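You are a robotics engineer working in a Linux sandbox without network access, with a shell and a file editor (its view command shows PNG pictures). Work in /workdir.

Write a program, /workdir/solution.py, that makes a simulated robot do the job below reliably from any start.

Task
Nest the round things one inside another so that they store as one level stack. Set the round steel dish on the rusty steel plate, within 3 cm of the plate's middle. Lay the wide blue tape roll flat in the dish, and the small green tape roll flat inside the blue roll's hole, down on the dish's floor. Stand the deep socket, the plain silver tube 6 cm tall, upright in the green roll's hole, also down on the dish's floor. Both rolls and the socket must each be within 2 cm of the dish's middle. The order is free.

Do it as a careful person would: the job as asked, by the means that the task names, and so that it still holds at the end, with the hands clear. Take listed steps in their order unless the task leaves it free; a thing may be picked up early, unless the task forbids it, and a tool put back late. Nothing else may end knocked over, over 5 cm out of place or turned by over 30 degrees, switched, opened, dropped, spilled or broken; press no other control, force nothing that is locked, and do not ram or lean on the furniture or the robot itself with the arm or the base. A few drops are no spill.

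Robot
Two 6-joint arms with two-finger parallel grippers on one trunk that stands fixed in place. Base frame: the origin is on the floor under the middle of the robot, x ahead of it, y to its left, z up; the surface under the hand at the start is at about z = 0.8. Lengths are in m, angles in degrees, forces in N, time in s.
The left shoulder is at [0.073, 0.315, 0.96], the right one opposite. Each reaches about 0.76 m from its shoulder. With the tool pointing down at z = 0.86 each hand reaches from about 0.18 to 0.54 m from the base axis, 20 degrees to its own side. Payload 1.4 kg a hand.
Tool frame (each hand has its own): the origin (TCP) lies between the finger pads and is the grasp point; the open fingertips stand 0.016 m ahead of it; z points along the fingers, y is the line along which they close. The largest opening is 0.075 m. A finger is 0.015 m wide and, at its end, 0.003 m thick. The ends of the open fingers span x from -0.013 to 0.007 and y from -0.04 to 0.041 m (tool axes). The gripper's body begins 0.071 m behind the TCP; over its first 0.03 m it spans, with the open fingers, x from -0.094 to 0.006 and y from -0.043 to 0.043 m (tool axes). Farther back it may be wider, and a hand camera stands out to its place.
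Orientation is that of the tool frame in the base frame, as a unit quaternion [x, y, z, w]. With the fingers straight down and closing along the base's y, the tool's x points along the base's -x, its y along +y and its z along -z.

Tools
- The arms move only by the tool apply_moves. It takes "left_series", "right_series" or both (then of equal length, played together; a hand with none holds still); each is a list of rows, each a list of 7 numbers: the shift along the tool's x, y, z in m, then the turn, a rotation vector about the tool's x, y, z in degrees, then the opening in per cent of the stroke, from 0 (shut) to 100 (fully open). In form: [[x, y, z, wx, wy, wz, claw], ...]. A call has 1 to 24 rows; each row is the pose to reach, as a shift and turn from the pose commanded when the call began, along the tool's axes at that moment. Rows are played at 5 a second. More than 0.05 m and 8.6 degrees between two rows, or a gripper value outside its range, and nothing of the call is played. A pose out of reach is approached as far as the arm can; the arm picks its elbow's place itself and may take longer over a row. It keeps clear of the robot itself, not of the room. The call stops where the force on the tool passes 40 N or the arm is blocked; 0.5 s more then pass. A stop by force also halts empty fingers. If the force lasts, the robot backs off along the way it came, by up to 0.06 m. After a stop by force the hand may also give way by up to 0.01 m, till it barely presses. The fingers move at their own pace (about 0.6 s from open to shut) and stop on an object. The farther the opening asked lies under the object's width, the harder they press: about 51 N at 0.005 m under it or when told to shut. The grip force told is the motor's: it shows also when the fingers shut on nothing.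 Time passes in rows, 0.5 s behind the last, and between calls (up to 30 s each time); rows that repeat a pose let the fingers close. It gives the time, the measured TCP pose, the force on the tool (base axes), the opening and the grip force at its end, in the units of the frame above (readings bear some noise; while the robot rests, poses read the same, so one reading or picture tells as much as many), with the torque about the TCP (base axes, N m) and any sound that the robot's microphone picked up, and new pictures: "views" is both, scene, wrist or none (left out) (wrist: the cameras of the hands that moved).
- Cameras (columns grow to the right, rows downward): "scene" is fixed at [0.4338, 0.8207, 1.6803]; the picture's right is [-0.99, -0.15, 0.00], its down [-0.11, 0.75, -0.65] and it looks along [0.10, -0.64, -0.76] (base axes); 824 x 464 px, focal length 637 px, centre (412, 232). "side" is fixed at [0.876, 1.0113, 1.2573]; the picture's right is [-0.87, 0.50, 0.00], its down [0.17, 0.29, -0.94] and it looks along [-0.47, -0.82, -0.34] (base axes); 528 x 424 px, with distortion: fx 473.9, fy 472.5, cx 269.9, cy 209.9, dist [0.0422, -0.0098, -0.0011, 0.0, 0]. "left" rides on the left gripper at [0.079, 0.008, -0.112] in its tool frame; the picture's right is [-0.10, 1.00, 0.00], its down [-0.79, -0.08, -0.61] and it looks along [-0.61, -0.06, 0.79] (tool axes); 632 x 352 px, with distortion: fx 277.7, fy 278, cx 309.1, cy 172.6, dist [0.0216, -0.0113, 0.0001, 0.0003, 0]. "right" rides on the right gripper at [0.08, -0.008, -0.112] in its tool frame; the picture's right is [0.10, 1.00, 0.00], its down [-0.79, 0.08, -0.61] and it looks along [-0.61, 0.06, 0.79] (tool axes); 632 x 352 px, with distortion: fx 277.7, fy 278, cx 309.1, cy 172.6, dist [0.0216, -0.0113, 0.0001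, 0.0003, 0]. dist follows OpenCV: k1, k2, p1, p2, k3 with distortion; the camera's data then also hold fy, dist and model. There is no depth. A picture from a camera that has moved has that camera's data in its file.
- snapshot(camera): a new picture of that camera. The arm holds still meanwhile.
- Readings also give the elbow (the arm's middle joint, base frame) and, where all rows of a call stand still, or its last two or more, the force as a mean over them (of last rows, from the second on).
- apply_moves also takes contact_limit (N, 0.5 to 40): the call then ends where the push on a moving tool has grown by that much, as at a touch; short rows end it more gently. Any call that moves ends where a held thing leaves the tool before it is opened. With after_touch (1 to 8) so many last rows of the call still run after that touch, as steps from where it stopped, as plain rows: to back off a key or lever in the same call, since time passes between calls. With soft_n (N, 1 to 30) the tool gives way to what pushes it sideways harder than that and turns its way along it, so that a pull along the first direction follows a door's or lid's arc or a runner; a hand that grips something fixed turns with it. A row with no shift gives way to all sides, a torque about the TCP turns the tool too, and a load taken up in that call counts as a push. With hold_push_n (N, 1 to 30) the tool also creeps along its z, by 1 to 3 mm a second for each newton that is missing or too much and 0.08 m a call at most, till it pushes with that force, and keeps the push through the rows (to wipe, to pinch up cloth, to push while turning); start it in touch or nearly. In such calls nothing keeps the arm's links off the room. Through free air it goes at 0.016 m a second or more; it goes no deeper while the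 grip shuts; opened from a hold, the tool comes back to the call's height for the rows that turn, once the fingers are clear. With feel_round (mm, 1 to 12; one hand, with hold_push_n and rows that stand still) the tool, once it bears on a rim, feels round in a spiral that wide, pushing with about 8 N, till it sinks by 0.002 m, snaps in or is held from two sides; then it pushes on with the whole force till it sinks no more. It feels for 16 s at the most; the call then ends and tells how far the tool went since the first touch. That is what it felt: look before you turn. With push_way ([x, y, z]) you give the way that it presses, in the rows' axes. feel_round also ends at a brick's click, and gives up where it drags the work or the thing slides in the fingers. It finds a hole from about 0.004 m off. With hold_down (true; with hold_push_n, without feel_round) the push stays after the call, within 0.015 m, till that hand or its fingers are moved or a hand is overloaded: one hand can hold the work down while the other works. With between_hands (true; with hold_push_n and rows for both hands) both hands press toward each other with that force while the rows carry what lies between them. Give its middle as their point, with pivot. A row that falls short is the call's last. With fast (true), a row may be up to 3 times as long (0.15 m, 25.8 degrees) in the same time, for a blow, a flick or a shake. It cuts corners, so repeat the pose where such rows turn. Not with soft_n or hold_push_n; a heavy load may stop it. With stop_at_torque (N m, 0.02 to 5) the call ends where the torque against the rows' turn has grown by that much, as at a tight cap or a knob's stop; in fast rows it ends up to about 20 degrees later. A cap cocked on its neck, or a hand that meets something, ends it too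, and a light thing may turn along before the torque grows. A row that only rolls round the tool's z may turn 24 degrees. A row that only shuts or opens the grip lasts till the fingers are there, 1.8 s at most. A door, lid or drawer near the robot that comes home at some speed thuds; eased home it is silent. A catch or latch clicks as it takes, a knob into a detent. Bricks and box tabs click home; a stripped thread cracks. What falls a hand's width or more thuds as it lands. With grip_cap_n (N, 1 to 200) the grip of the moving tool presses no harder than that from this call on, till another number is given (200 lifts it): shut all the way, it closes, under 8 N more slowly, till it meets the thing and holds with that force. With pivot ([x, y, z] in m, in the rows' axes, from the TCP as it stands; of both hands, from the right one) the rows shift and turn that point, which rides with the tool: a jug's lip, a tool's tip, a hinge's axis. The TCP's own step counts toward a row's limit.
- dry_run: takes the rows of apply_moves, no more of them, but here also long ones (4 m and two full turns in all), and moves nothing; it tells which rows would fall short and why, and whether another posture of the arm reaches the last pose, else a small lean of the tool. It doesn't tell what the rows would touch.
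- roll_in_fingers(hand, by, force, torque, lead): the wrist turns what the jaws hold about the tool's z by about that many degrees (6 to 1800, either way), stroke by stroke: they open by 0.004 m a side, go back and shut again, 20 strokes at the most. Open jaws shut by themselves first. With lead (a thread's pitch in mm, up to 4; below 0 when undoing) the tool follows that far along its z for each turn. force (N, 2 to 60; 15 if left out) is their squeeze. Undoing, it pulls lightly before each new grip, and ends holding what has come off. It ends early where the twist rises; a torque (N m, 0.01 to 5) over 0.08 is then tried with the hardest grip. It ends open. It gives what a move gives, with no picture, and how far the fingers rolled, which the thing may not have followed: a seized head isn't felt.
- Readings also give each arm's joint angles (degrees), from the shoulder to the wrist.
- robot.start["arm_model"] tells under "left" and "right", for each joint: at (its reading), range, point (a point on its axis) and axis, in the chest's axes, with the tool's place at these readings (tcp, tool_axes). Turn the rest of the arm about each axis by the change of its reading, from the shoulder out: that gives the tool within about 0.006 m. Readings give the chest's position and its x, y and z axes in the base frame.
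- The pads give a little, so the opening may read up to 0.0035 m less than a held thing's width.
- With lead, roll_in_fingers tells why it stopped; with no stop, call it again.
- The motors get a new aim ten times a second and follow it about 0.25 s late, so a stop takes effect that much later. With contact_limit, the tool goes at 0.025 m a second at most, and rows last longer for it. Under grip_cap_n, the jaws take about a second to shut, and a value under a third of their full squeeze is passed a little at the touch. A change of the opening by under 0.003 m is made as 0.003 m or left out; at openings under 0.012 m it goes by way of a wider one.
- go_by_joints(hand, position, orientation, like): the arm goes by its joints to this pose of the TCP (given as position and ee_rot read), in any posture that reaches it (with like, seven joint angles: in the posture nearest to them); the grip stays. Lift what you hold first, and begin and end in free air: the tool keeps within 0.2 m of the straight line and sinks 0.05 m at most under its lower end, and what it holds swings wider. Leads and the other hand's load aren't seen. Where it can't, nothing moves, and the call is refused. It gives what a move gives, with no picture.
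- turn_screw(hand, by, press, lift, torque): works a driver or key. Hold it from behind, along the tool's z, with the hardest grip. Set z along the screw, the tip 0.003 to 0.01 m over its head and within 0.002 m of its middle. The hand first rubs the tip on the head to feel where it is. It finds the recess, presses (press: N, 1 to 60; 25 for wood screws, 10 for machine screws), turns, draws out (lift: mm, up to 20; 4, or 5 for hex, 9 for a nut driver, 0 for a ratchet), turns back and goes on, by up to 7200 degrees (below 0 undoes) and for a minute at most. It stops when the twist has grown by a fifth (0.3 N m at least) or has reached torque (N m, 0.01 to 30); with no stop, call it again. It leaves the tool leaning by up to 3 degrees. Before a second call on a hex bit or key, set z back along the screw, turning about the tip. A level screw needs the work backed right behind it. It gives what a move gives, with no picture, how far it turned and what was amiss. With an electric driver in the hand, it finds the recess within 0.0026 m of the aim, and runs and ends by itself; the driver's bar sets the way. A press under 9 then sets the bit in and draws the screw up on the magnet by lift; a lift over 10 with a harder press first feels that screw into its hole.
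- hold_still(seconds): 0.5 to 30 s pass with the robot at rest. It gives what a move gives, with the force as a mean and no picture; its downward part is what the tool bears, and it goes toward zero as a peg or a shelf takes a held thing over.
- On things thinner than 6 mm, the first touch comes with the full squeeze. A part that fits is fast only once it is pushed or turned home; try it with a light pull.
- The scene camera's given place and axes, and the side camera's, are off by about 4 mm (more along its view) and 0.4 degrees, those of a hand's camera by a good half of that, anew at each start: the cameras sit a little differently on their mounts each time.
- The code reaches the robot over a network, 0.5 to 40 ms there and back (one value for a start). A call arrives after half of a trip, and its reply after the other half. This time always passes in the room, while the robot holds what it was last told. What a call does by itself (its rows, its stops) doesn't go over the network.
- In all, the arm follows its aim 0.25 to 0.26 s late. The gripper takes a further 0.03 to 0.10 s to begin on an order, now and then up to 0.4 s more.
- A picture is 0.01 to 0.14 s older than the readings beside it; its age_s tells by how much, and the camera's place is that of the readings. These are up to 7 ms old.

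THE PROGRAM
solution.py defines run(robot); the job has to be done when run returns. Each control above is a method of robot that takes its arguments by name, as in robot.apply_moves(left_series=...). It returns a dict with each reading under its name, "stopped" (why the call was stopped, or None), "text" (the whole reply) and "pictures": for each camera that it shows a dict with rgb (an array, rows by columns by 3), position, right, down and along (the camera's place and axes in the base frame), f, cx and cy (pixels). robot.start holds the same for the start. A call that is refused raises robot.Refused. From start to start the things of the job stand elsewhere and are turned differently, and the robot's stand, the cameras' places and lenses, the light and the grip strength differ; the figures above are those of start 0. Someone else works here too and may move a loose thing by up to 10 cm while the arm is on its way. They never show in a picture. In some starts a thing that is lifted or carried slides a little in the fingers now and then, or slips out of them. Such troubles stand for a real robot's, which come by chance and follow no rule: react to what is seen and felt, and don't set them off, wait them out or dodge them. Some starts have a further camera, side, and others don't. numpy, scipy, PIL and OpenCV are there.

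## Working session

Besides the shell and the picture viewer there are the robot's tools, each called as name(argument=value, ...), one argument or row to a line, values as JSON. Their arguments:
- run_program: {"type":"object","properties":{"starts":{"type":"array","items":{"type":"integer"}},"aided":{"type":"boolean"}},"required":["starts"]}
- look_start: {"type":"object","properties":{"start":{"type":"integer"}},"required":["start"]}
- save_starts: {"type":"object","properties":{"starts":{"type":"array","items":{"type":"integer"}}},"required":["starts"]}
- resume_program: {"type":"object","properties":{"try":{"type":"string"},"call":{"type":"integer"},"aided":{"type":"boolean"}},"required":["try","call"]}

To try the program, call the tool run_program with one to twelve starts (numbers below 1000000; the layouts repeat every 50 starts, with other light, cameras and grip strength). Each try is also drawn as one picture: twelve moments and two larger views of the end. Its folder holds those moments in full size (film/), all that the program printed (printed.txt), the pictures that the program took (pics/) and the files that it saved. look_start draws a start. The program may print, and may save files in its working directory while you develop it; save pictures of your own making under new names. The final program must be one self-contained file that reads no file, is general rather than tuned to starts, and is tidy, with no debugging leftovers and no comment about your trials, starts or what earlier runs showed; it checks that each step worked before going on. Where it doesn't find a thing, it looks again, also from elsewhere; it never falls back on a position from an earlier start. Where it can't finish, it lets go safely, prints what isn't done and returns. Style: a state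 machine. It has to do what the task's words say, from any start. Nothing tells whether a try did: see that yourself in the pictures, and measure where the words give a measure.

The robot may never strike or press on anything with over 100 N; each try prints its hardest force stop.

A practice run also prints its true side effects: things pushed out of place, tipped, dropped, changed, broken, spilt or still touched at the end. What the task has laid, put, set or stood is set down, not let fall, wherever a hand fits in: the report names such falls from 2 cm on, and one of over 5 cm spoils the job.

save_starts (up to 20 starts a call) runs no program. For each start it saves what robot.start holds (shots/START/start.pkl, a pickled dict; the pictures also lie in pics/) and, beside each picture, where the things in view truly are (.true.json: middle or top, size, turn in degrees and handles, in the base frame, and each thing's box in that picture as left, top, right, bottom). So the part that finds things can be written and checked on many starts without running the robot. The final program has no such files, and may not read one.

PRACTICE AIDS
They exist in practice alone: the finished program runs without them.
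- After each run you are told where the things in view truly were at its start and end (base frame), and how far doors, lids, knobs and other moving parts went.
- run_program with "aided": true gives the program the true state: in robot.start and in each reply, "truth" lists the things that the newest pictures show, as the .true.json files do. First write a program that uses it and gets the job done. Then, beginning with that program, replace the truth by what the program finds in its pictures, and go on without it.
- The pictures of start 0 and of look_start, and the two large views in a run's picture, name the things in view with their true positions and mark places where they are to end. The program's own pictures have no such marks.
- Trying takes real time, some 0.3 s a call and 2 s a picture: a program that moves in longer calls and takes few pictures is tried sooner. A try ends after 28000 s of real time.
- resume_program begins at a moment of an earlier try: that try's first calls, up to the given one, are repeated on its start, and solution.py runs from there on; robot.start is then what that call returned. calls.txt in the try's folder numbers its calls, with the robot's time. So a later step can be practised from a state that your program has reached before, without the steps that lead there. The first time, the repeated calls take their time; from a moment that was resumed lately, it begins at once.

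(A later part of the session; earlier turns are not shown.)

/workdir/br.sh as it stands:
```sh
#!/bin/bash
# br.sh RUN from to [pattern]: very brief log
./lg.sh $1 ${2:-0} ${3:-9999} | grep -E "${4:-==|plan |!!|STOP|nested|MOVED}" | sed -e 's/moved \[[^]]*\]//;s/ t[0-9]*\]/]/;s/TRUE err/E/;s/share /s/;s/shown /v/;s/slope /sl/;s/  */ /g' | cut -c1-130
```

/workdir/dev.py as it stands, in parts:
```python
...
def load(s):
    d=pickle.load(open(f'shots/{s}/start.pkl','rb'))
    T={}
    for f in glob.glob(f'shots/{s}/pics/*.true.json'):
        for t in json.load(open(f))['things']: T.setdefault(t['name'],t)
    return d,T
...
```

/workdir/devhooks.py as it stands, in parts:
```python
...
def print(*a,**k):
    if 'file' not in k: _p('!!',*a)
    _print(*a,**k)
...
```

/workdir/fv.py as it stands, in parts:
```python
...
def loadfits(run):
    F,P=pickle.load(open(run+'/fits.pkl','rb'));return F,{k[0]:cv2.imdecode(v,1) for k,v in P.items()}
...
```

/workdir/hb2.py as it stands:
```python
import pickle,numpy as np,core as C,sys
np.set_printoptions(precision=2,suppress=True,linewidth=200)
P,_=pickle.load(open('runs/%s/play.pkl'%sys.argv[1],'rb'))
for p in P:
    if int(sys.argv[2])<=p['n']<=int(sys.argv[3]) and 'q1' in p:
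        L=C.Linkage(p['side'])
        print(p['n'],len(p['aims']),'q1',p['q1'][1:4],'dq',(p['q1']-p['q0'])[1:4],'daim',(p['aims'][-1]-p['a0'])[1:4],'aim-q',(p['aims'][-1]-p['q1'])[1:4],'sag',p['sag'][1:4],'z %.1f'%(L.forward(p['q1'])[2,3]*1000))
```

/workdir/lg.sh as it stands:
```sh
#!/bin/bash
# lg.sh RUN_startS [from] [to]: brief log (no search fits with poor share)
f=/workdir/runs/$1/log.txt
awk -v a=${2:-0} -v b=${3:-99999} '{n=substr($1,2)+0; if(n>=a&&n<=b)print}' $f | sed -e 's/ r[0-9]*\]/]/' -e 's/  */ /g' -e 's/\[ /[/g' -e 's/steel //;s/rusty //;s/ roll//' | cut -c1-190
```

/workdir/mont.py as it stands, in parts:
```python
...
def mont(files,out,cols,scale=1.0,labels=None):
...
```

run_program(
  starts=[79,82,83,84,85,86,87,89,118,121],
  aided=true,
)

```text
start 79: the program ran to its end; ended at 369 s after 201 calls; force stops 0; side effects: none; picture: runs/021_start79/film.png
truly, at the start (base frame, m): steel parts dish middle [0.474, 0.231, 0.821], turned 154.0 degrees; steel plate middle [0.347, -0.014, 0.806], turned -71.0 degrees; masking tape middle [0.366, -0.259, 0.812], turned -109.0 degrees; insulating tape middle [0.695, 0.242, 0.809], turned 136.0 degrees; deep socket middle [0.668, 0.065, 0.994], turned -90.0 degrees; drift punch middle [0.625, -0.178, 0.976], turned -70.0 degrees; red pail middle [0.624, -0.45, 0.98], turned -90.0 degrees; ball bearing race middle [0.61, -0.118, 0.97], turned -90.0 degrees; rusty 11 mm combination wrench middle [0.603, 0.002, 0.968], turned -88.0 degrees; 3/8 in combination wrench middle [0.62, 0.001, 0.975], turned -76.0 degrees; 10 mm combination wrench middle [0.635, 0.011, 0.968], turned -94.0 degrees; rusty 11 mm combination wrench middle [0.668, -0.195, 0.968], turned -2.0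 degrees; 9 mm combination wrench middle [0.663, -0.165, 0.968], turned -10.0 degrees; rivet tin middle [0.67, 0.0, 0.982], turned -82.0 degrees; pail handle middle [0.578, -0.581, 1.023], turned to -0.0 degrees (shut 0.0, open 237.0); spark plug box middle [0.707, -0.179, 0.986], turned -60.0 degrees
truly, at the end (base frame, m): steel parts dish middle [0.352, -0.017, 0.833], turned 119.0 degrees; steel plate middle [0.347, -0.014, 0.806], turned -71.0 degrees; masking tape middle [0.355, -0.02, 0.838], turned -73.0 degrees; insulating tape middle [0.354, -0.014, 0.835], turned 96.0 degrees; deep socket middle [0.355, -0.012, 0.856], turned -117.0 degrees; pail handle middle [0.578, -0.581, 1.023], turned to -0.0 degrees (shut 0.0, open 237.0); red pail middle [0.624, -0.45, 0.98], turned -90.0 degrees; drift punch middle [0.625, -0.178, 0.976], turned -70.0 degrees
truly, parts that move: pail handle turns from 0 (shut) to 237 (open) degrees: -0 at the start, -0 to -0 on the way, -0 at the end; steel case lid turns from 0 (shut) to 100 (open) degrees: -0 at the start, -0 to -0 on the way, -0 at the end
All four things are nested on the plate.

start 82: the program ran to its end; ended at 342 s after 184 calls; force stops 0; side effects: none; picture: runs/021_start82/film.png
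truly, at the start (base frame, m): steel parts dish middle [0.462, 0.252, 0.821], turned -73.0 degrees; steel plate middle [0.349, -0.059, 0.806], turned -83.0 degrees; masking tape middle [0.383, -0.298, 0.812], turned 83.0 degrees; insulating tape middle [0.722, 0.265, 0.809], turned 116.0 degrees; deep socket middle [0.668, 0.065, 0.994], turned -90.0 degrees; drift punch middle [0.625, -0.178, 0.976], turned -70.0 degrees; bit brace middle [0.658, -0.415, 0.963], turned 32.0 degrees; red pail middle [0.624, -0.45, 0.98], turned -90.0 degrees; ball bearing race middle [0.61, -0.118, 0.97], turned -90.0 degrees; rusty 11 mm combination wrench middle [0.603, 0.002, 0.968], turned -88.0 degrees; 3/8 in combination wrench middle [0.62, 0.001, 0.975], turned -76.0 degrees; 10 mm combination wrench middle [0.635, 0.011, 0.968], turned -94.0 degrees; rusty 11 mm combination wrench middle [0.668, -0.195, 0.968], turned -2.0 degrees; 9 mm combination wrench middle [0.663, -0.165, 0.968], turned -10.0 degrees; hand auger middle [0.625, -0.467, 0.825], turned -89.0 degrees; pail handle middle [0.578, -0.581, 1.023], turned to -0.0 degrees (shut 0.0, open 237.0)
truly, at the end (base frame, m): steel parts dish middle [0.351, -0.058, 0.833], turned -113.0 degrees; steel plate middle [0.349, -0.059, 0.806], turned -83.0 degrees; masking tape middle [0.348, -0.057, 0.838], turned 129.0 degrees; insulating tape middle [0.35, -0.059, 0.835], turned 66.0 degrees; deep socket middle [0.35, -0.057, 0.856], turned -119.0 degrees; pail handle middle [0.578, -0.581, 1.023], turned to -0.0 degrees (shut 0.0, open 237.0); red pail middle [0.624, -0.45, 0.98], turned -90.0 degrees; bit brace middle [0.658, -0.415, 0.963], turned 32.0 degrees; screw jack middle [0.665, -0.528, 0.921], turned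 -90.0 degrees; drift punch middle [0.625, -0.178, 0.976], turned -70.0 degrees; hand auger middle [0.625, -0.467, 0.825], turned -89.0 degrees
truly, parts that move: pail handle turns from 0 (shut) to 237 (open) degrees: -0 at the start, -0 to -0 on the way, -0 at the end; steel case lid turns from 0 (shut) to 100 (open) degrees: -0 at the start, -0 to -0 on the way, -0 at the end
All four things are nested on the plate.

start 83: the program ran to its end; ended at 354 s after 201 calls; force stops 0; side effects: none; picture: runs/021_start83/film.png
truly, at the start (base frame, m): steel parts dish middle [0.522, 0.361, 0.821], turned 137.0 degrees; steel plate middle [0.413, 0.019, 0.806], turned -175.0 degrees; masking tape middle [0.525, -0.202, 0.812], turned 101.0 degrees; insulating tape middle [0.743, 0.252, 0.809], turned -12.0 degrees; deep socket middle [0.718, 0.065, 0.994], turned -90.0 degrees; drift punch middle [0.675, -0.178, 0.976], turned -70.0 degrees; red pail middle [0.674, -0.45, 0.98], turned -90.0 degrees; ball bearing race middle [0.66, -0.118, 0.97], turned -90.0 degrees; rusty 11 mm combination wrench middle [0.718, -0.195, 0.968], turned -2.0 degrees; 9 mm combination wrench middle [0.713, -0.165, 0.968], turned -10.0 degrees; spark plug box middle [0.757, -0.179, 0.986], turned -60.0 degrees; pail handle middle [0.628, -0.581, 1.023], turned to -0.0 degrees (shut 0.0, open 237.0); steel case lid middle [0.717, -0.068, 0.961], turned to -0.0 degrees (shut 0.0, open 100.0); rusty 11 mm combination wrench middle [0.653, 0.002, 0.968], turned -88.0 degrees; 3/8 in combination wrench middle [0.67, 0.001, 0.975], turned -76.0 degrees; perforated steel strip middle [0.752, -0.491, 1.027], turned -92.0 degrees
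truly, at the end (base frame, m): steel parts dish middle [0.411, 0.016, 0.833], turned 98.0 degrees; steel plate middle [0.413, 0.019, 0.806], turned -175.0 degrees; masking tape middle [0.409, 0.018, 0.838], turned 133.0 degrees; insulating tape middle [0.412, 0.017, 0.835], turned -51.0 degrees; deep socket middle [0.411, 0.017, 0.856], turned -108.0 degrees; pail handle middle [0.628, -0.581, 1.023], turned to -0.0 degrees (shut 0.0, open 237.0); red pail middle [0.674, -0.45, 0.98], turned -90.0 degrees
truly, parts that move: pail handle turns from 0 (shut) to 237 (open) degrees: -0 at the start, -0 to -0 on the way, -0 at the end; steel case lid turns from 0 (shut) to 100 (open) degrees: -0 at the start, -0 to -0 on the way, -0 at the end
All four things are nested on the plate.

start 84: the program ran to its end; ended at 357 s after 199 calls; force stops 0; side effects: none; picture: runs/021_start84/film.png
truly, at the start (base frame, m): steel parts dish middle [0.594, 0.233, 0.821], turned 104.0 degrees; steel plate middle [0.471, -0.013, 0.806], turned -171.0 degrees; masking tape middle [0.382, -0.176, 0.812], turned 95.0 degrees; insulating tape middle [0.737, 0.277, 0.809], turned 104.0 degrees; deep socket middle [0.668, 0.065, 0.994], turned -90.0 degrees; drift punch middle [0.625, -0.178, 0.976], turned -70.0 degrees; red pail middle [0.624, -0.45, 0.98], turned -90.0 degrees; ball bearing race middle [0.61, -0.118, 0.97], turned -90.0 degrees; rusty 11 mm combination wrench middle [0.603, 0.002, 0.968], turned -88.0 degrees; 3/8 in combination wrench middle [0.62, 0.001, 0.975], turned -76.0 degrees; rusty 11 mm combination wrench middle [0.668, -0.195, 0.968], turned -2.0 degrees; 9 mm combination wrench middle [0.663, -0.165, 0.968], turned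 -10.0 degrees; pail handle middle [0.578, -0.581, 1.023], turned to -0.0 degrees (shut 0.0, open 237.0); rivet tin middle [0.67, 0.0, 0.982], turned -82.0 degrees; steel case lid middle [0.667, -0.068, 0.961], turned to -0.0 degrees (shut 0.0, open 100.0)
truly, at the end (base frame, m): steel parts dish middle [0.472, -0.018, 0.833], turned 76.0 degrees; steel plate middle [0.471, -0.013, 0.806], turned -171.0 degrees; masking tape middle [0.472, -0.016, 0.838], turned 128.0 degrees; insulating tape middle [0.474, -0.019, 0.835], turned 65.0 degrees; deep socket middle [0.475, -0.02, 0.856], turned -107.0 degrees; pail handle middle [0.578, -0.581, 1.023], turned to -0.0 degrees (shut 0.0, open 237.0); red pail middle [0.624, -0.45, 0.98], turned -90.0 degrees; drift punch middle [0.625, -0.178, 0.976], turned -70.0 degrees
truly, parts that move: pail handle turns from 0 (shut) to 237 (open) degrees: -0 at the start, -0 to -0 on the way, -0 at the end; steel case lid turns from 0 (shut) to 100 (open) degrees: -0 at the start, -0 to -0 on the way, -0 at the end
All four things are nested on the plate.

start 85: the program ran to its end; ended at 369 s after 211 calls; force stops 0; side effects: none; picture: runs/021_start85/film.png
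truly, at the start (base frame, m): steel parts dish middle [0.48, 0.32, 0.821], turned -152.0 degrees; steel plate middle [0.377, -0.007, 0.806], turned 163.0 degrees; masking tape middle [0.442, -0.167, 0.812], turned -89.0 degrees; insulating tape middle [0.645, 0.222, 0.809], turned -134.0 degrees; deep socket middle [0.618, 0.115, 0.994], turned -90.0 degrees; drift punch middle [0.575, -0.128, 0.976], turned -70.0 degrees; ball bearing race middle [0.56, -0.068, 0.97], turned -90.0 degrees; rusty 11 mm combination wrench middle [0.618, -0.145, 0.968], turned -2.0 degrees; red pail middle [0.574, -0.4, 0.98], turned -90.0 degrees; 9 mm combination wrench middle [0.613, -0.115, 0.968], turned -10.0 degrees; spark plug box middle [0.657, -0.129, 0.986], turned -60.0 degrees; steel case lid middle [0.617, -0.018, 0.961], turned to -0.0 degrees (shut 0.0, open 100.0); rusty 11 mm combination wrench middle [0.553, 0.052, 0.968], turned -88.0 degrees; 3/8 in combination wrench middle [0.57, 0.051, 0.975], turned -76.0 degrees; 10 mm combination wrench middle [0.585, 0.061, 0.968], turned -94.0 degrees; orange lot tag middle [0.663, -0.021, 1.015], its own corners [[0.672, 0.017, 1.067], [0.625, -0.039, 0.966], [0.654, -0.06, 0.964], [0.703, -0.001, 1.063]], 72% lying open
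truly, at the end (base frame, m): steel parts dish middle [0.375, -0.009, 0.833], turned 168.0 degrees; steel plate middle [0.377, -0.007, 0.806], turned 163.0 degrees; masking tape middle [0.373, -0.006, 0.838], turned -78.0 degrees; insulating tape middle [0.375, -0.009, 0.835], turned -180.0 degrees; deep socket middle [0.374, -0.011, 0.856], turned -112.0 degrees; pail handle middle [0.528, -0.531, 1.023], turned to -0.0 degrees (shut 0.0, open 237.0); red pail middle [0.574, -0.4, 0.98], turned -90.0 degrees; perforated steel strip middle [0.652, -0.441, 1.027], turned -92.0 degrees; drift punch middle [0.575, -0.128, 0.976], turned -70.0 degrees; flat file middle [0.684, -0.366, 0.998], turned -92.0 degrees; rusty 11 mm combination wrench middle [0.618, -0.145, 0.968], turned -2.0 degrees
truly, parts that move: steel case lid turns from 0 (shut) to 100 (open) degrees: -0 at the start, -0 to -0 on the way, -0 at the end; pail handle turns from 0 (shut) to 237 (open) degrees: -0 at the start, -0 to -0 on the way, -0 at the end
All four things are nested on the plate.

start 86: the program ran to its end; ended at 363 s after 201 calls; force stops 0; side effects: none; picture: runs/021_start86/film.png
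truly, at the start (base frame, m): steel parts dish middle [0.484, 0.236, 0.821], turned -163.0 degrees; steel plate middle [0.447, -0.028, 0.806], turned 24.0 degrees; masking tape middle [0.451, -0.226, 0.812], turned -10.0 degrees; insulating tape middle [0.667, 0.191, 0.809], turned -177.0 degrees; deep socket middle [0.718, 0.015, 0.994], turned -90.0 degrees; drift punch middle [0.675, -0.228, 0.976], turned -70.0 degrees; ball bearing race middle [0.66, -0.168, 0.97], turned -90.0 degrees; rusty 11 mm combination wrench middle [0.718, -0.245, 0.968], turned -2.0 degrees; 9 mm combination wrench middle [0.713, -0.215, 0.968], turned -10.0 degrees; red pail middle [0.674, -0.5, 0.98], turned -90.0 degrees; steel tool case middle [0.717, -0.118, 0.881], turned -90.0 degrees; rusty 11 mm combination wrench middle [0.653, -0.048, 0.968], turned -88.0 degrees; steel case lid middle [0.717, -0.118, 0.961], turned to -0.0 degrees (shut 0.0, open 100.0); spark plug box middle [0.757, -0.229, 0.986], turned -60.0 degrees; 3/8 in combination wrench middle [0.67, -0.049, 0.975], turned -76.0 degrees; 10 mm combination wrench middle [0.685, -0.039, 0.968], turned -94.0 degrees
truly, at the end (base frame, m): steel parts dish middle [0.451, -0.031, 0.833], turned 178.0 degrees; steel plate middle [0.447, -0.028, 0.806], turned 24.0 degrees; masking tape middle [0.453, -0.031, 0.838], turned -3.0 degrees; insulating tape middle [0.452, -0.03, 0.835], turned 144.0 degrees; deep socket middle [0.452, -0.03, 0.856], turned -108.0 degrees; red pail middle [0.674, -0.5, 0.98], turned -90.0 degrees; pail handle middle [0.628, -0.631, 1.023], turned to -0.0 degrees (shut 0.0, open 237.0)
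truly, parts that move: steel case lid turns from 0 (shut) to 100 (open) degrees: -0 at the start, -0 to -0 on the way, -0 at the end; pail handle turns from 0 (shut) to 237 (open) degrees: -0 at the start, -0 to -0 on the way, -0 at the end
All four things are nested on the plate.

start 87: the program ran to its end; ended at 360 s after 204 calls; force stops 0; side effects: none; picture: runs/021_start87/film.png
truly, at the start (base frame, m): steel parts dish middle [0.515, 0.238, 0.821], turned 80.0 degrees; steel plate middle [0.435, 0.022, 0.806], turned -19.0 degrees; masking tape middle [0.337, -0.195, 0.812], turned 164.0 degrees; insulating tape middle [0.719, 0.179, 0.809], turned 40.0 degrees; deep socket middle [0.668, 0.065, 0.994], turned -90.0 degrees; drift punch middle [0.625, -0.178, 0.976], turned -70.0 degrees; red pail middle [0.624, -0.45, 0.98], turned -90.0 degrees; ball bearing race middle [0.61, -0.118, 0.97], turned -90.0 degrees; rusty 11 mm combination wrench middle [0.603, 0.002, 0.968], turned -88.0 degrees; 3/8 in combination wrench middle [0.62, 0.001, 0.975], turned -76.0 degrees; 10 mm combination wrench middle [0.635, 0.011, 0.968], turned -94.0 degrees; rusty 11 mm combination wrench middle [0.668, -0.195, 0.968], turned -2.0 degrees; 9 mm combination wrench middle [0.663, -0.165, 0.968], turned -10.0 degrees; rivet tin middle [0.67, 0.0, 0.982], turned -82.0 degrees; steel tool case middle [0.667, -0.068, 0.881], turned -90.0 degrees; spark plug box middle [0.707, -0.179, 0.986], turned -60.0 degrees
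truly, at the end (base frame, m): steel parts dish middle [0.436, 0.021, 0.833], turned 55.0 degrees; steel plate middle [0.435, 0.022, 0.806], turned -19.0 degrees; masking tape middle [0.435, 0.024, 0.838], turned -166.0 degrees; insulating tape middle [0.437, 0.02, 0.835], turned 10.0 degrees; deep socket middle [0.435, 0.019, 0.856], turned -102.0 degrees; red pail middle [0.624, -0.45, 0.98], turned -90.0 degrees; drift punch middle [0.625, -0.178, 0.976], turned -70.0 degrees
truly, parts that move: steel case lid turns from 0 (shut) to 100 (open) degrees: -0 at the start, -0 to -0 on the way, -0 at the end
All four things are nested on the plate.

start 89: the program ran to its end; ended at 339 s after 192 calls; force stops 0; side effects: none; picture: runs/021_start89/film.png
truly, at the start (base frame, m): steel parts dish middle [0.475, 0.322, 0.821], turned -22.0 degrees; steel plate middle [0.443, 0.073, 0.806], turned 119.0 degrees; masking tape middle [0.39, -0.11, 0.812], turned -91.0 degrees; insulating tape middle [0.7, 0.332, 0.809], turned 28.0 degrees; deep socket middle [0.668, 0.115, 0.994], turned -90.0 degrees; red pail middle [0.624, -0.4, 0.98], turned -90.0 degrees; drift punch middle [0.625, -0.128, 0.976], turned -70.0 degrees; ball bearing race middle [0.61, -0.068, 0.97], turned -90.0 degrees; rusty 11 mm combination wrench middle [0.668, -0.145, 0.968], turned -2.0 degrees; 9 mm combination wrench middle [0.663, -0.115, 0.968], turned -10.0 degrees; spark plug box middle [0.707, -0.129, 0.986], turned -60.0 degrees
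truly, at the end (base frame, m): steel parts dish middle [0.445, 0.073, 0.833], turned -63.0 degrees; steel plate middle [0.443, 0.073, 0.806], turned 119.0 degrees; masking tape middle [0.445, 0.075, 0.838], turned -87.0 degrees; insulating tape middle [0.444, 0.071, 0.835], turned -7.0 degrees; deep socket middle [0.443, 0.07, 0.856], turned -98.0 degrees; red pail middle [0.624, -0.4, 0.98], turned -90.0 degrees
truly, parts that move: steel case lid turns from 0 (shut) to 100 (open) degrees: -0 at the start, -0 to -0 on the way, -0 at the end; pail handle turns from 0 (shut) to 237 (open) degrees: -0 at the start, -0 to -0 on the way, -0 at the end
All four things are nested on the plate.

start 118: the program ran to its end; ended at 377 s after 199 calls; force stops 0; side effects: none; picture: runs/021_start118/film.png
truly, at the start (base frame, m): steel parts dish middle [0.494, 0.378, 0.821], turned -113.0 degrees; steel plate middle [0.511, -0.011, 0.806], turned -91.0 degrees; masking tape middle [0.409, -0.248, 0.812], turned -172.0 degrees; insulating tape middle [0.656, 0.2, 0.809], turned 146.0 degrees; deep socket middle [0.718, 0.115, 0.994], turned -90.0 degrees; red pail middle [0.674, -0.4, 0.98], turned -90.0 degrees; drift punch middle [0.675, -0.128, 0.976], turned -70.0 degrees; ball bearing race middle [0.66, -0.068, 0.97], turned -90.0 degrees; rusty 11 mm combination wrench middle [0.718, -0.145, 0.968], turned -2.0 degrees; 9 mm combination wrench middle [0.713, -0.115, 0.968], turned -10.0 degrees; spark plug box middle [0.757, -0.129, 0.986], turned -60.0 degrees; steel case lid middle [0.717, -0.018, 0.961], turned to -0.0 degrees (shut 0.0, open 100.0); flat file middle [0.784, -0.366, 0.998], turned -92.0 degrees; rusty 11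 mm combination wrench middle [0.653, 0.052, 0.968], turned -88.0 degrees
truly, at the end (base frame, m): steel parts dish middle [0.511, -0.012, 0.833], turned -147.0 degrees; steel plate middle [0.511, -0.011, 0.806], turned -91.0 degrees; masking tape middle [0.509, -0.011, 0.838], turned -133.0 degrees; insulating tape middle [0.51, -0.015, 0.835], turned 134.0 degrees; deep socket middle [0.514, -0.015, 0.856], turned -102.0 degrees; pail handle middle [0.628, -0.531, 1.023], turned to -0.0 degrees (shut 0.0, open 237.0); red pail middle [0.674, -0.4, 0.98], turned -90.0 degrees
truly, parts that move: steel case lid turns from 0 (shut) to 100 (open) degrees: -0 at the start, -0 to -0 on the way, -0 at the end; pail handle turns from 0 (shut) to 237 (open) degrees: -0 at the start, -0 to -0 on the way, -0 at the end
All four things are nested on the plate.

start 121: the program ran to its end; ended at 368 s after 198 calls; force stops 0; side effects: none; picture: runs/021_start121/film.png
truly, at the start (base frame, m): steel parts dish middle [0.512, 0.314, 0.821], turned 40.0 degrees; steel plate middle [0.524, 0.068, 0.806], turned 62.0 degrees; masking tape middle [0.496, -0.186, 0.812], turned -1.0 degrees; insulating tape middle [0.711, 0.29, 0.809], turned -179.0 degrees; deep socket middle [0.718, 0.065, 0.994], turned -90.0 degrees; drift punch middle [0.675, -0.178, 0.976], turned -70.0 degrees; red pail middle [0.674, -0.45, 0.98], turned -90.0 degrees; ball bearing race middle [0.66, -0.118, 0.97], turned -90.0 degrees; rusty 11 mm combination wrench middle [0.718, -0.195, 0.968], turned -2.0 degrees; 9 mm combination wrench middle [0.713, -0.165, 0.968], turned -10.0 degrees; spark plug box middle [0.757, -0.179, 0.986], turned -60.0 degrees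; steel tool case middle [0.717, -0.068, 0.881], turned -90.0 degrees; steel case lid middle [0.717, -0.068, 0.961], turned to -0.0 degrees (shut 0.0, open 100.0); rusty 11 mm combination wrench middle [0.653, 0.002, 0.968], turned -88.0 degrees; 3/8 in combination wrench middle [0.67, 0.001, 0.975], turned -76.0 degrees; perforated steel strip middle [0.752, -0.491, 1.027], turned -92.0 degrees
truly, at the end (base frame, m): steel parts dish middle [0.525, 0.069, 0.833], turned 13.0 degrees; steel plate middle [0.524, 0.068, 0.806], turned 62.0 degrees; masking tape middle [0.527, 0.074, 0.838], turned 26.0 degrees; insulating tape middle [0.529, 0.069, 0.835], turned 141.0 degrees; deep socket middle [0.532, 0.067, 0.856], turned -83.0 degrees; pail handle middle [0.628, -0.581, 1.023], turned to -0.0 degrees (shut 0.0, open 237.0); red pail middle [0.674, -0.45, 0.98], turned -90.0 degrees
truly, parts that move: steel case lid turns from 0 (shut) to 100 (open) degrees: -0 at the start, -0 to -0 on the way, -0 at the end; pail handle turns from 0 (shut) to 237 (open) degrees: -0 at the start, -0 to -0 on the way, -0 at the end
All four things are nested on the plate.
```

```bash
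cd /workdir && cp -r src src_ctx6 && for s in 79 82 83 84 85 86 87 89 118 121; do echo "-- $s"; ./br.sh 021_start$s 0 9999 "!!|STOP|MOVED|SEEK|DRAG"; done; ./br.sh 019_start107 0 9999 "==|!!|STOP|MOVED|socket" | grep -A28 -m1 "GRASP socket" | cut -c1-150
```

```text
-- 79
[179] == SEEK socket
[201] !! All four things are nested on the plate.
-- 82
[72] == DRAG green
[79] MOVED green [722. 265. 809.] [702. 266. 809.] yaw 116.0 119.0 tilt 0
[80] MOVED green [702. 266. 809.] [669. 267. 809.] yaw 119.0 118.0 tilt 0
[81] MOVED green [669. 267. 809.] [640. 268. 809.] yaw 118.0 117.0 tilt 0
[184] !! All four things are nested on the plate.
-- 83
[64] == SEEK dish
[81] == DRAG green
[201] !! All four things are nested on the plate.
-- 84
[76] == DRAG green
[199] !! All four things are nested on the plate.
-- 85
[34] MOVED dish [480. 320. 821.] [526. 283. 821.] yaw -152.0 -154.0 tilt 0
[69] == SEEK dish
[86] == DRAG green
[211] !! All four things are nested on the plate.
-- 86
[64] == SEEK dish
[81] MOVED green [667. 191. 809.] [606. 242. 809.] yaw -177.0 179.0 tilt 0
[201] !! All four things are nested on the plate.
-- 87
[63] == SEEK dish
[81] == DRAG green
[87] MOVED green [719. 179. 809.] [692. 181. 809.] yaw 40.0 38.0 tilt 0
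[88] MOVED green [692. 181. 809.] [663. 186. 809.] yaw 38.0 37.0 tilt 0
[89] MOVED green [663. 186. 809.] [632. 192. 809.] yaw 37.0 37.0 tilt 0
[204] !! All four things are nested on the plate.
-- 89
[64] == SEEK dish
[83] MOVED green [700. 332. 809.] [687. 263. 809.] yaw 28.0 23.0 tilt 0
[192] !! All four things are nested on the plate.
-- 118
[75] == DRAG green
[199] !! All four things are nested on the plate.
-- 121
[122] == SEEK blue
[198] !! All four things are nested on the plate.
[147] == GRASP socket
[157] STOP stopped in row 9 (left hand): the held thing left the tool; the commanded pose is now the measured one
[157] !! grasp: the left arm stopped: stopped in row 9 (left hand): the held thing left the tool; the commanded pose is now the me
[157] == RECOVER socket
[160] == CHECK socket
[163] == CHOOSE socket
[163] == PLAN socket
[165] fit socket [165] at [647.7 64.3 964. ] sl0.0 s0.44 v0.75 E [-32.3 7.3 2. ] 54
[165] fit socket [165] at [493.7 45.3 799.9] sl0.0 s0.38 v0.73 E [-186.3 -11.7 -162.1] 54
[165] fit socket [165] at [491.9 -4.5 800. ] sl0.0 s0.40 v0.73 E [-188.1 -61.5 -162. ] 54
[165] fit socket [165] at [757.1 -40.4 964. ] sl0.0 s0.50 v0.75 E [77.1 -97.4 2. ] 54
[165] fit socket [165] at [705.6 59.7 964. ] sl0.0 s0.58 v0.75 E [25.6 2.8 2. ] 54
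[169] fit socket [169] at [653.5 71. 964. ] sl0.0 s0.39 v0.75 E [-26.5 14.1 2. ] 54
[169] fit socket [169] at [679.1 52.2 963.9] sl0.0 s0.50 v0.75 E [-0.9 -4.8 1.9] 54
[169] fit socket [169] at [638.9 18.2 963.9] sl0.1 s0.57 v0.75 E [-41. -38.8 1.9] 54
[173] fit socket [172] at [443.2 49.9 800. ] sl0.0 s0.58 v0.74 E [-236.8 -7.1 -162. ] 54
[173] fit socket [172] at [227.1 294.9 800. ] sl0.1 s0.54 v0.94 E [-452.9 237.9 -162. ] 54
[173] fit socket [172] at [614.2 -50.4 964. ] sl0.0 s0.79 v0.75 E [-65.8 -107.4 2. ] 54
[173] fit socket [172] at [641.3 -9. 964. ] sl0.0 s0.38 v0.75 E [-38.7 -66. 2. ] 54
[173] fit socket [172] at [444.6 59. 812. ] sl0.0 s0.61 v0.76 E [-235.4 2. -150. ] 54
[173] fit socket [172] at [446.8 69.9 827. ] sl0.0 s0.56 v0.80 E [-233.1 12.9 -135. ] 54
[176] fit socket [176] at [626.5 -48.1 963.9] sl0.0 s0.32 v0.75 E [-53.5 -105.1 1.9] 54
[176] fit socket [176] at [630.4 1.7 964. ] sl0.0 s0.64 v0.75 E [-49.6 -55.3 2. ] 54
[176] fit socket [176] at [670.2 40.4 964. ] sl0.0 s0.46 v0.75 E [-9.8 -16.6 2. ] 54
[180] fit socket [180] at [606.9 -45.1 964. ] sl0.0 s0.10 v0.75 E [-73.1 -102.1 2. ] 54
[180] fit socket [180] at [459.1 -35.9 799.8] sl0.0 s0.34 v0.73 E [-220.9 -93. -162.2] 54
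[180] fit socket [180] at [590.4 -63.1 963.5] sl0.1 s0.69 v0.75 E [-89.6 -120.1 1.5] 54
[180] fit socket [180] at [761.9 -188.6 964. ] sl0.0 s0.50 v0.75 E [81.9 -245.6 2. ] 54
[180] fit socket [180] at [455.6 -33.1 812. ] sl0.1 s0.36 v0.80 E [-224.4 -90.1 -150. ] 54
```

```bash
cd /workdir && cat > sp.py <<'E'
from fv import *
F,P=loadfits('runs/'+sys.argv[1]);ids=[int(x) for x in sys.argv[2].split(',')]
print(sorted(P))
mont([cv2.resize(np.ascontiguousarray((255*(P[i][...,::-1]/255.)**.8).astype(np.uint8)),None,fx=1.4,fy=1.4,interpolation=cv2.INTER_CUBIC) for i in ids],'v/a.png',2,1,ids)
E
python3 sp.py 019_start107 147,165,169,176; python3 hb2.py 019_start107 148 160; cat shots/7/pics/*scene*.true.json | python3 -c "
import json,sys
d=json.load(sys.stdin);d=d if isinstance(d,list) else d.get('things',d)
for t in d: print({k:v for k,v in t.items() if k!='box'})" | cut -c1-220
```

```text
[6, 8, 10, 12, 14, 16, 18, 20, 22, 24, 28, 30, 32, 34, 36, 38, 40, 42, 44, 46, 48, 57, 60, 63, 66, 72, 76, 78, 80, 89, 91, 98, 100, 102, 110, 115, 119, 121, 128, 130, 132, 137, 142, 147, 163, 165, 169, 172, 173, 176, 180, 184, 188, 192, 194, 198, 201, 204, 208, 210, 213, 216, 218, 223, 226, 230, 233, 237, 241, 246, 250, 253, 254, 257, 259, 263, 266, 268, 270, 272, 274, 277, 279, 284, 289, 293, 296, 297, 300, 304, 307, 310, 313, 317, 319, 322, 325, 327]
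148 16 q1 [40.81 47.89 27.89] dq [ 5.64 -6.81 -6.33] daim [ 5.81 -6.96 -6.61] aim-q [ 0.57 -0.26 -0.6 ] sag [-0.38  0.55  0.03] z 1078.6
149 6 q1 [41.93 52.96 22.09] dq [ 1.12  5.07 -5.79] daim [ 1.07  5.71 -5.73] aim-q [ 0.52  0.38 -0.54] sag [-0.26  0.43 -0.11] z 1047.2
150 3 q1 [42.27 51.48 22.09] dq [ 0.34 -1.48 -0.  ] daim [ 0.   -1.59  0.  ] aim-q [ 0.18  0.28 -0.53] sag [-0.24  0.04 -0.13] z 1055.0
151 3 q1 [41.97 53.16 21.78] dq [-0.3   1.69 -0.31] daim [-1.48  1.7   0.  ] aim-q [-1.01  0.29 -0.22] sag [-0.24  0.54 -0.13] z 1046.2
152 3 q1 [41.89 52.16 22.27] dq [-0.08 -1.    0.49] daim [ 0.   -1.71  0.78] aim-q [-0.93 -0.41  0.08] sag [-0.25  0.03 -0.13] z 1053.2
153 7 q1 [44.   56.47 15.86] dq [ 2.11  4.31 -6.4 ] daim [ 3.7   5.02 -6.87] aim-q [ 0.66  0.3  -0.39] sag [-0.25  0.13 -0.24] z 1018.4
154 3 q1 [44.19 56.03 16.03] dq [ 0.18 -0.44  0.16] daim [ 0.1  -1.45  0.95] aim-q [ 0.57 -0.71  0.4 ] sag [-0.16 -0.13 -0.09] z 1019.3
155 3 q1 [44.38 55.22 16.73] dq [ 0.2 -0.8  0.7] daim [0. 0. 0.] aim-q [ 0.38  0.09 -0.31] sag [-0.17 -0.11 -0.04] z 1021.0
157 3 q1 [41.41 46.42 28.22] dq [-0.02  0.02 -0.02] daim [0. 0. 0.] aim-q [ 0.02 -0.02  0.02] sag [-0.17 -0.11 -0.04] z 1082.3
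158 3 q1 [41.36 46.53 28.15] dq [-0.05  0.11 -0.07] daim [0. 0. 0.] aim-q [ 0.06 -0.13  0.09] sag [-0.17 -0.11 -0.04] z 1082.2
160 16 q1 [24.31 81.96 37.8 ] dq [-17.1   35.53   9.57] daim [-17.61  35.5    9.89] aim-q [-0.56  0.06  0.24] sag [0. 0. 0.] z 973.6
{'name': 'steel parts dish', 'centre': [0.517, 0.34, 0.821], 'size': [0.15, 0.146, 0.042], 'yaw': -37.0, 'tilt': 0, 'foot_top_z': [0.8, 0.842]}
{'name': 'steel plate', 'centre': [0.43, 0.022, 0.806], 'size': [0.17, 0.11, 0.012], 'yaw': 51.0, 'tilt': 0, 'foot_top_z': [0.8, 0.812]}
{'name': 'masking tape', 'centre': [0.369, -0.195, 0.812], 'size': [0.112, 0.112, 0.025], 'yaw': 35.0, 'tilt': 0, 'foot_top_z': [0.8, 0.825]}
{'name': 'insulating tape', 'centre': [0.733, 0.239, 0.809], 'size': [0.062, 0.062, 0.019], 'yaw': 71.0, 'tilt': 0, 'foot_top_z': [0.8, 0.819]}
{'name': 'deep socket', 'centre': [0.668, 0.065, 0.994], 'size': [0.025, 0.025, 0.06], 'yaw': -90.0, 'tilt': 0, 'foot_top_z': [0.964, 1.024]}
{'name': 'drift punch', 'centre': [0.625, -0.178, 0.976], 'size': [0.08, 0.01, 0.01], 'yaw': -70.0, 'tilt': 1, 'foot_top_z': [0.97, 0.982]}
{'name': 'red pail', 'centre': [0.624, -0.45, 0.98], 'size': [0.294, 0.312, 0.361], 'yaw': -90.0, 'tilt': 0, 'foot_top_z': [0.8, 1.161]}
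{'name': 'ball bearing race', 'centre': [0.61, -0.118, 0.97], 'size': [0.04, 0.039, 0.012], 'yaw': -90.0, 'tilt': 0, 'foot_top_z': [0.964, 0.976]}
{'name': 'rusty 11 mm combination wrench', 'centre': [0.668, -0.195, 0.968], 'size': [0.153, 0.022, 0.007], 'yaw': -2.0, 'tilt': 0, 'foot_top_z': [0.964, 0.971]}
{'name': '9 mm combination wrench', 'centre': [0.663, -0.165, 0.968], 'size': [0.133, 0.02, 0.007], 'yaw': -10.0, 'tilt': 0, 'foot_top_z': [0.964, 0.971]}
{'name': 'pail handle', 'centre': [0.578, -0.581, 1.023], 'handles': [[0.572, -0.598, 1.013]], 'moves': 'turns', 'axis': [-0.95, 0.33, 0.0], 'pivot': [0.624, -0.45, 1.098], 'now': -0.0, 'shut_open': [0.0, 237.0]}
{'name': 'steel tool case', 'centre': [0.667, -0.068, 0.881], 'size': [0.298, 0.16, 0.154], 'yaw': -90.0, 'tilt': 0, 'foot_top_z': [0.804, 0.957]}
{'name': 'spark plug box', 'centre': [0.707, -0.179, 0.986], 'size': [0.08, 0.026, 0.03], 'yaw': -60.0, 'tilt': 3, 'foot_top_z': [0.97, 1.002]}
{'name': 'rusty 11 mm combination wrench', 'centre': [0.603, 0.002, 0.968], 'size': [0.153, 0.022, 0.007], 'yaw': -88.0, 'tilt': 0, 'foot_top_z': [0.964, 0.971]}
{'name': 'steel case lid', 'centre': [0.667, -0.068, 0.961], 'handles': [[0.59, -0.068, 0.961]], 'moves': 'turns', 'axis': [0.0, 1.0, 0.0], 'pivot': [0.745, -0.068, 0.96], 'now': -0.0, 'shut_open': [0.0, 100.0]}
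{'name': '3/8 in combination wrench', 'centre': [0.62, 0.001, 0.975], 'size': [0.138, 0.02, 0.007], 'yaw': -76.0, 'tilt': 0, 'foot_top_z': [0.971, 0.978]}
```

View /workdir/v/a.png

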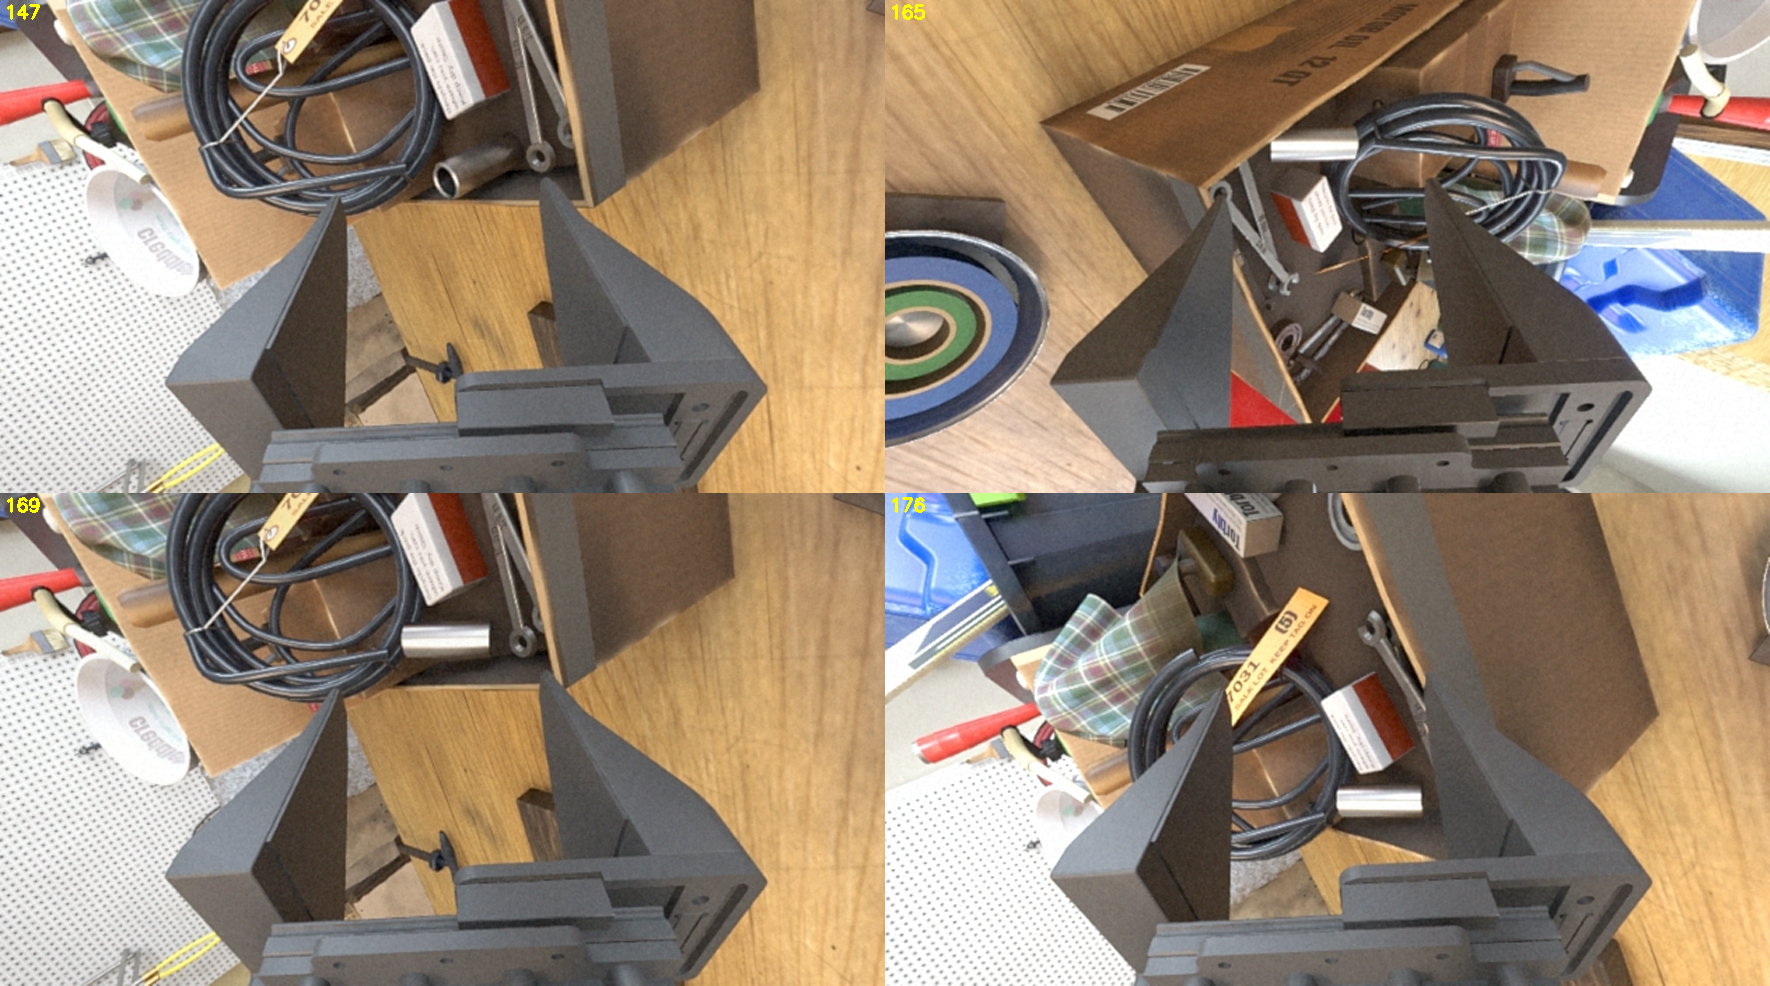

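```bash
cd /workdir && cat st.py; python3 st.py | tail -40; grep -l "left the tool" runs/*/log.txt | while read f; do echo $f; grep -B3 "STOP.*left the tool" $f | cut -c1-140 | grep -E "STOP|==|grip"; done
```

```text
import glob,re,collections,sys
L=collections.Counter();S=collections.Counter();n=0
for f in sorted(glob.glob('runs/0*/log.txt')):
    if int(f[5:8])<11 or f[5:8]=='015': continue
    n+=1;cur=None;box=False;o=[]
    for l in open(f):
        m=re.search(r'== GRASP (.*)',l)
        if m: cur=m.group(1).strip()
        m=re.search(r'\] plan .*tilt (\d+)',l)
        if m: box=int(m.group(1))>=57
        m=re.search(r'grip 0.0 width',l)
        if m and cur: k=cur+(' box' if box and cur=='socket' else '');L[k]+=1;last=k;cur=None
        if 'STOP' in l and 'left the tool' in l: S[last]+=1;o.append(last)
    if o: print(f[5:-8],o,end='; ')
print('\n',n,'tries',{k:(S[k],L[k]) for k in L})
012_start25 ['steel dish']; 013_start0 ['socket']; 014_start9 ['socket']; 016_start52 ['steel dish', 'socket']; 016_start69 ['socket']; 017_start53 ['blue roll']; 017_start72 ['blue roll', 'socket box']; 017_start81 ['socket']; 019_start107 ['socket box']; 019_start60 ['socket', 'socket']; 
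 52 tries {'steel dish': (2, 56), 'green roll': (0, 48), 'blue roll': (2, 54), 'socket box': (2, 50), 'socket': (7, 55)}
runs/012_start25/log.txt
[42 t91 r61] == PLACE steel dish
[43 t94 r63] STOP stopped in row 11 (left hand): the held thing left the tool; the commanded pose is now the measured one
runs/013_start0/log.txt
[200 t364 r225]   grip 0.0 width 0.0229
[201 t366 r227] STOP stopped in row 7 (right hand): the held thing left the tool; the commanded pose is now the measured one
runs/014_start9/log.txt
[184 t312 r198]   grip 0.0 width 0.0238
[185 t314 r200] STOP stopped in row 7 (left hand): the held thing left the tool; the commanded pose is now the measured one
runs/016_start52/log.txt
[54 t104 r75] == PLACE steel dish
[55 t107 r77] STOP stopped in row 8 (left hand): the held thing left the tool; the commanded pose is now the measured one
[190 t333 r206]   grip 0.0 width 0.0224
[191 t335 r207] STOP stopped in row 7 (left hand): the held thing left the tool; the commanded pose is now the measured one
runs/016_start69/log.txt
[198 t366 r225] == PLACE socket
[199 t369 r227] STOP stopped in row 9 (left hand): the held thing left the tool; the commanded pose is now the measured one
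runs/017_start53/log.txt
[115 t202 r184]   grip 0.0 width 0.0183
[116 t204 r185] STOP stopped in row 6 (right hand): the held thing left the tool; the commanded pose is now the measured one
runs/017_start72/log.txt
[127 t222 r179]   grip 0.0 width 0.0157
[128 t224 r180] STOP stopped in row 6 (right hand): the held thing left the tool; the commanded pose is now the measured one
[167 t293 r226]   grip 0.0 width 0.0223
[168 t295 r228] STOP stopped in row 7 (left hand): the held thing left the tool; the commanded pose is now the measured one
runs/017_start81/log.txt
[177 t316 r268]   grip 0.0 width 0.0227
[178 t319 r270] STOP stopped in row 8 (left hand): the held thing left the tool; the commanded pose is now the measured one
runs/019_start107/log.txt
[156 t294 r200]   grip 0.0 width 0.0224
[157 t297 r202] STOP stopped in row 9 (left hand): the held thing left the tool; the commanded pose is now the measured one
runs/019_start60/log.txt
[179 t343 r238]   grip 0.0 width 0.0226
[180 t345 r239] STOP stopped in row 7 (left hand): the held thing left the tool; the commanded pose is now the measured one
[195 t372 r252]   grip 0.0 width 0.0226
[196 t375 r253] STOP stopped in row 8 (left hand): the held thing left the tool; the commanded pose is now the measured one
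```

```bash
cd /workdir && cat tp.py | head -40; cat inj_fall.py
```

```text
"""offline planning from the truth"""
from dev import *
import core as C,time,sys
np.set_printoptions(precision=0,suppress=True,linewidth=190)
N={'steel plate':C.PLATE,'steel parts dish':C.DISH,'masking tape':C.BLUE,'insulating tape':C.GREEN,'deep socket':C.SOCKET}
class R:
    class Refused(Exception): pass
def setup(s):
    d,T=load(s);r=R();r.start=d;j=C.Job(r);so=np.array(T['deep socket']['centre'])
    j.scene=sc=C.Scene(j.arms,C.shift(so[0]+.11,so[1]-.134,.8));sc.furniture[C.PAIL]=C.shift(so[0]-.044,so[1]-.515,.8)
    for n,sh in N.items():
        c=np.array(T[n]['centre']);sc.poses[sh]=C.shift(c-[0,0,sh.height/2])@C.turn('z',T[n]['yaw'] if sh is C.PLATE else 0)
    for a in j.arms: a.joints=C.PARKED.copy();a.follow=lambda p,*k,a=a:setattr(a,'joints',np.array(p[-1]))
    return j
def tilt(T): return round(float(np.degrees(np.arccos(np.clip(-T[2,2],-1,1)))))
def job(s,j=None):
    j=j or setup(s);sc=j.scene;o=[]
    for th in C.ORDER:
        j.thing=th
        for k in range(4):
            pose=sc.poses[th];t=(None if sc.boxed(pose) else j.direct(pose)) or j.staged(pose)
            try:
                if not t:
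                    def pull(arm,hook,way): o.append('drag%d/%d'%(np.linalg.norm(way)*100,tilt(hook)));j.take_up(arm);j.go(arm.joints_for(C.raised(C.shift(pose[:3,3])@hook,.03)),0.);sc.put(th,C.shift(way)@pose);arm.joints=arm.joints_for(C.shift(way+pose[:3,3]+[0,0,.035])@hook)
                    j.pull=pull;j.drag();continue
                j.take_up(t.arm);a=t.arm;j.transfer=t
                if not list(C.itertools.islice(sc.lookouts(a,C.carry(pose,th.height*C.UP),th.reach),1)): o.append('NOLOOK')
                hold=t.pick@t.grasp.tool;j.go(a.joints_for(C.shift(t.grasp.exit)@pose@hold),t.grasp.opening);sc.forget(th);a.load=th,C.inverse(hold);a.opening=0
                g=j.goal();c,put=j.landing(a,g,j.as_held());j.go(a.joints_for(C.raised(g,C.HOVER)@put@hold));a.load=None;a.opening=t.grasp.release;sc.put(th,g)
                o.append('%s%d:%.0f'%(a.side[0].upper(),tilt(t.grasp.tool),t.cost)+('>%d,%d'%((g[0,3]-sc.edge)*100,g[1,3]*100) if t.spot is not None else ''))
                if t.spot is None: break
            except C.Setback as e: o.append('FAIL(%s)'%e);j.arm.load=None;sc.put(th,sc.seat(th));break
        o.append('|')
    return o
if __name__=='__main__':
    for s in (map(int,sys.argv[1:]) if sys.argv[1:] else range(40)):
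        t=time.time();print(s,*job(s),'%.0fs'%(time.time()-t),flush=True)

_place=Job.place
def _falling(s):
    if s.thing is SOCKET and s.transfer.spot is None and not _S.get('fell'):
        _S['fell']=1;arm=s.arm;rng=np.random.default_rng(int(s.scene.edge*1e6));tool=arm.tool
        way=(s.goal()[:3,3]-tool[:3,3])*[1,1,0];way*=rng.uniform(.1,.5)*max(0,1-.12/np.linalg.norm(way))
        for _ in range(50):
            a=rng.uniform(0,6.28);t=nudge(np.r_[way-[0,0,.02],28*np.cos(a),28*np.sin(a),0],tool[:3,3])@tool;q=arm.joints_for(t)
            if np.isfinite(arm.strain(q)) and arm.clearance(q,s.scene.obstacles(arm))>.01: break
        s.go(q);arm.grip(.045);s.robot.hold_still(seconds=1);arm.grip(0.)
        raise Setback('INJECTED drop')
    return _place(s)
Job.place=_falling
_wrap(Scene,'spot_fallen',lambda s,r,view,near=None:_p('    fallen',view.picture.get('id'),r,*((carry(s.poses[SOCKET],[0,0,.03])*1000,'h %.0f'%np.degrees(np.arctan2(*s.poses[SOCKET][1::-1,2])),'TRUE',np.array(_S['truth'][SOCKET]['centre'])*1000,_S['truth'][SOCKET]['yaw'],_S['truth'][SOCKET]['tilt']) if r else ())) if s.unpacked else None)
_wrap(Job,'find_bore',lambda s,r:_p('bore toward %.0f'%np.degrees(np.arctan2(*r[1::-1,2]))))
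```

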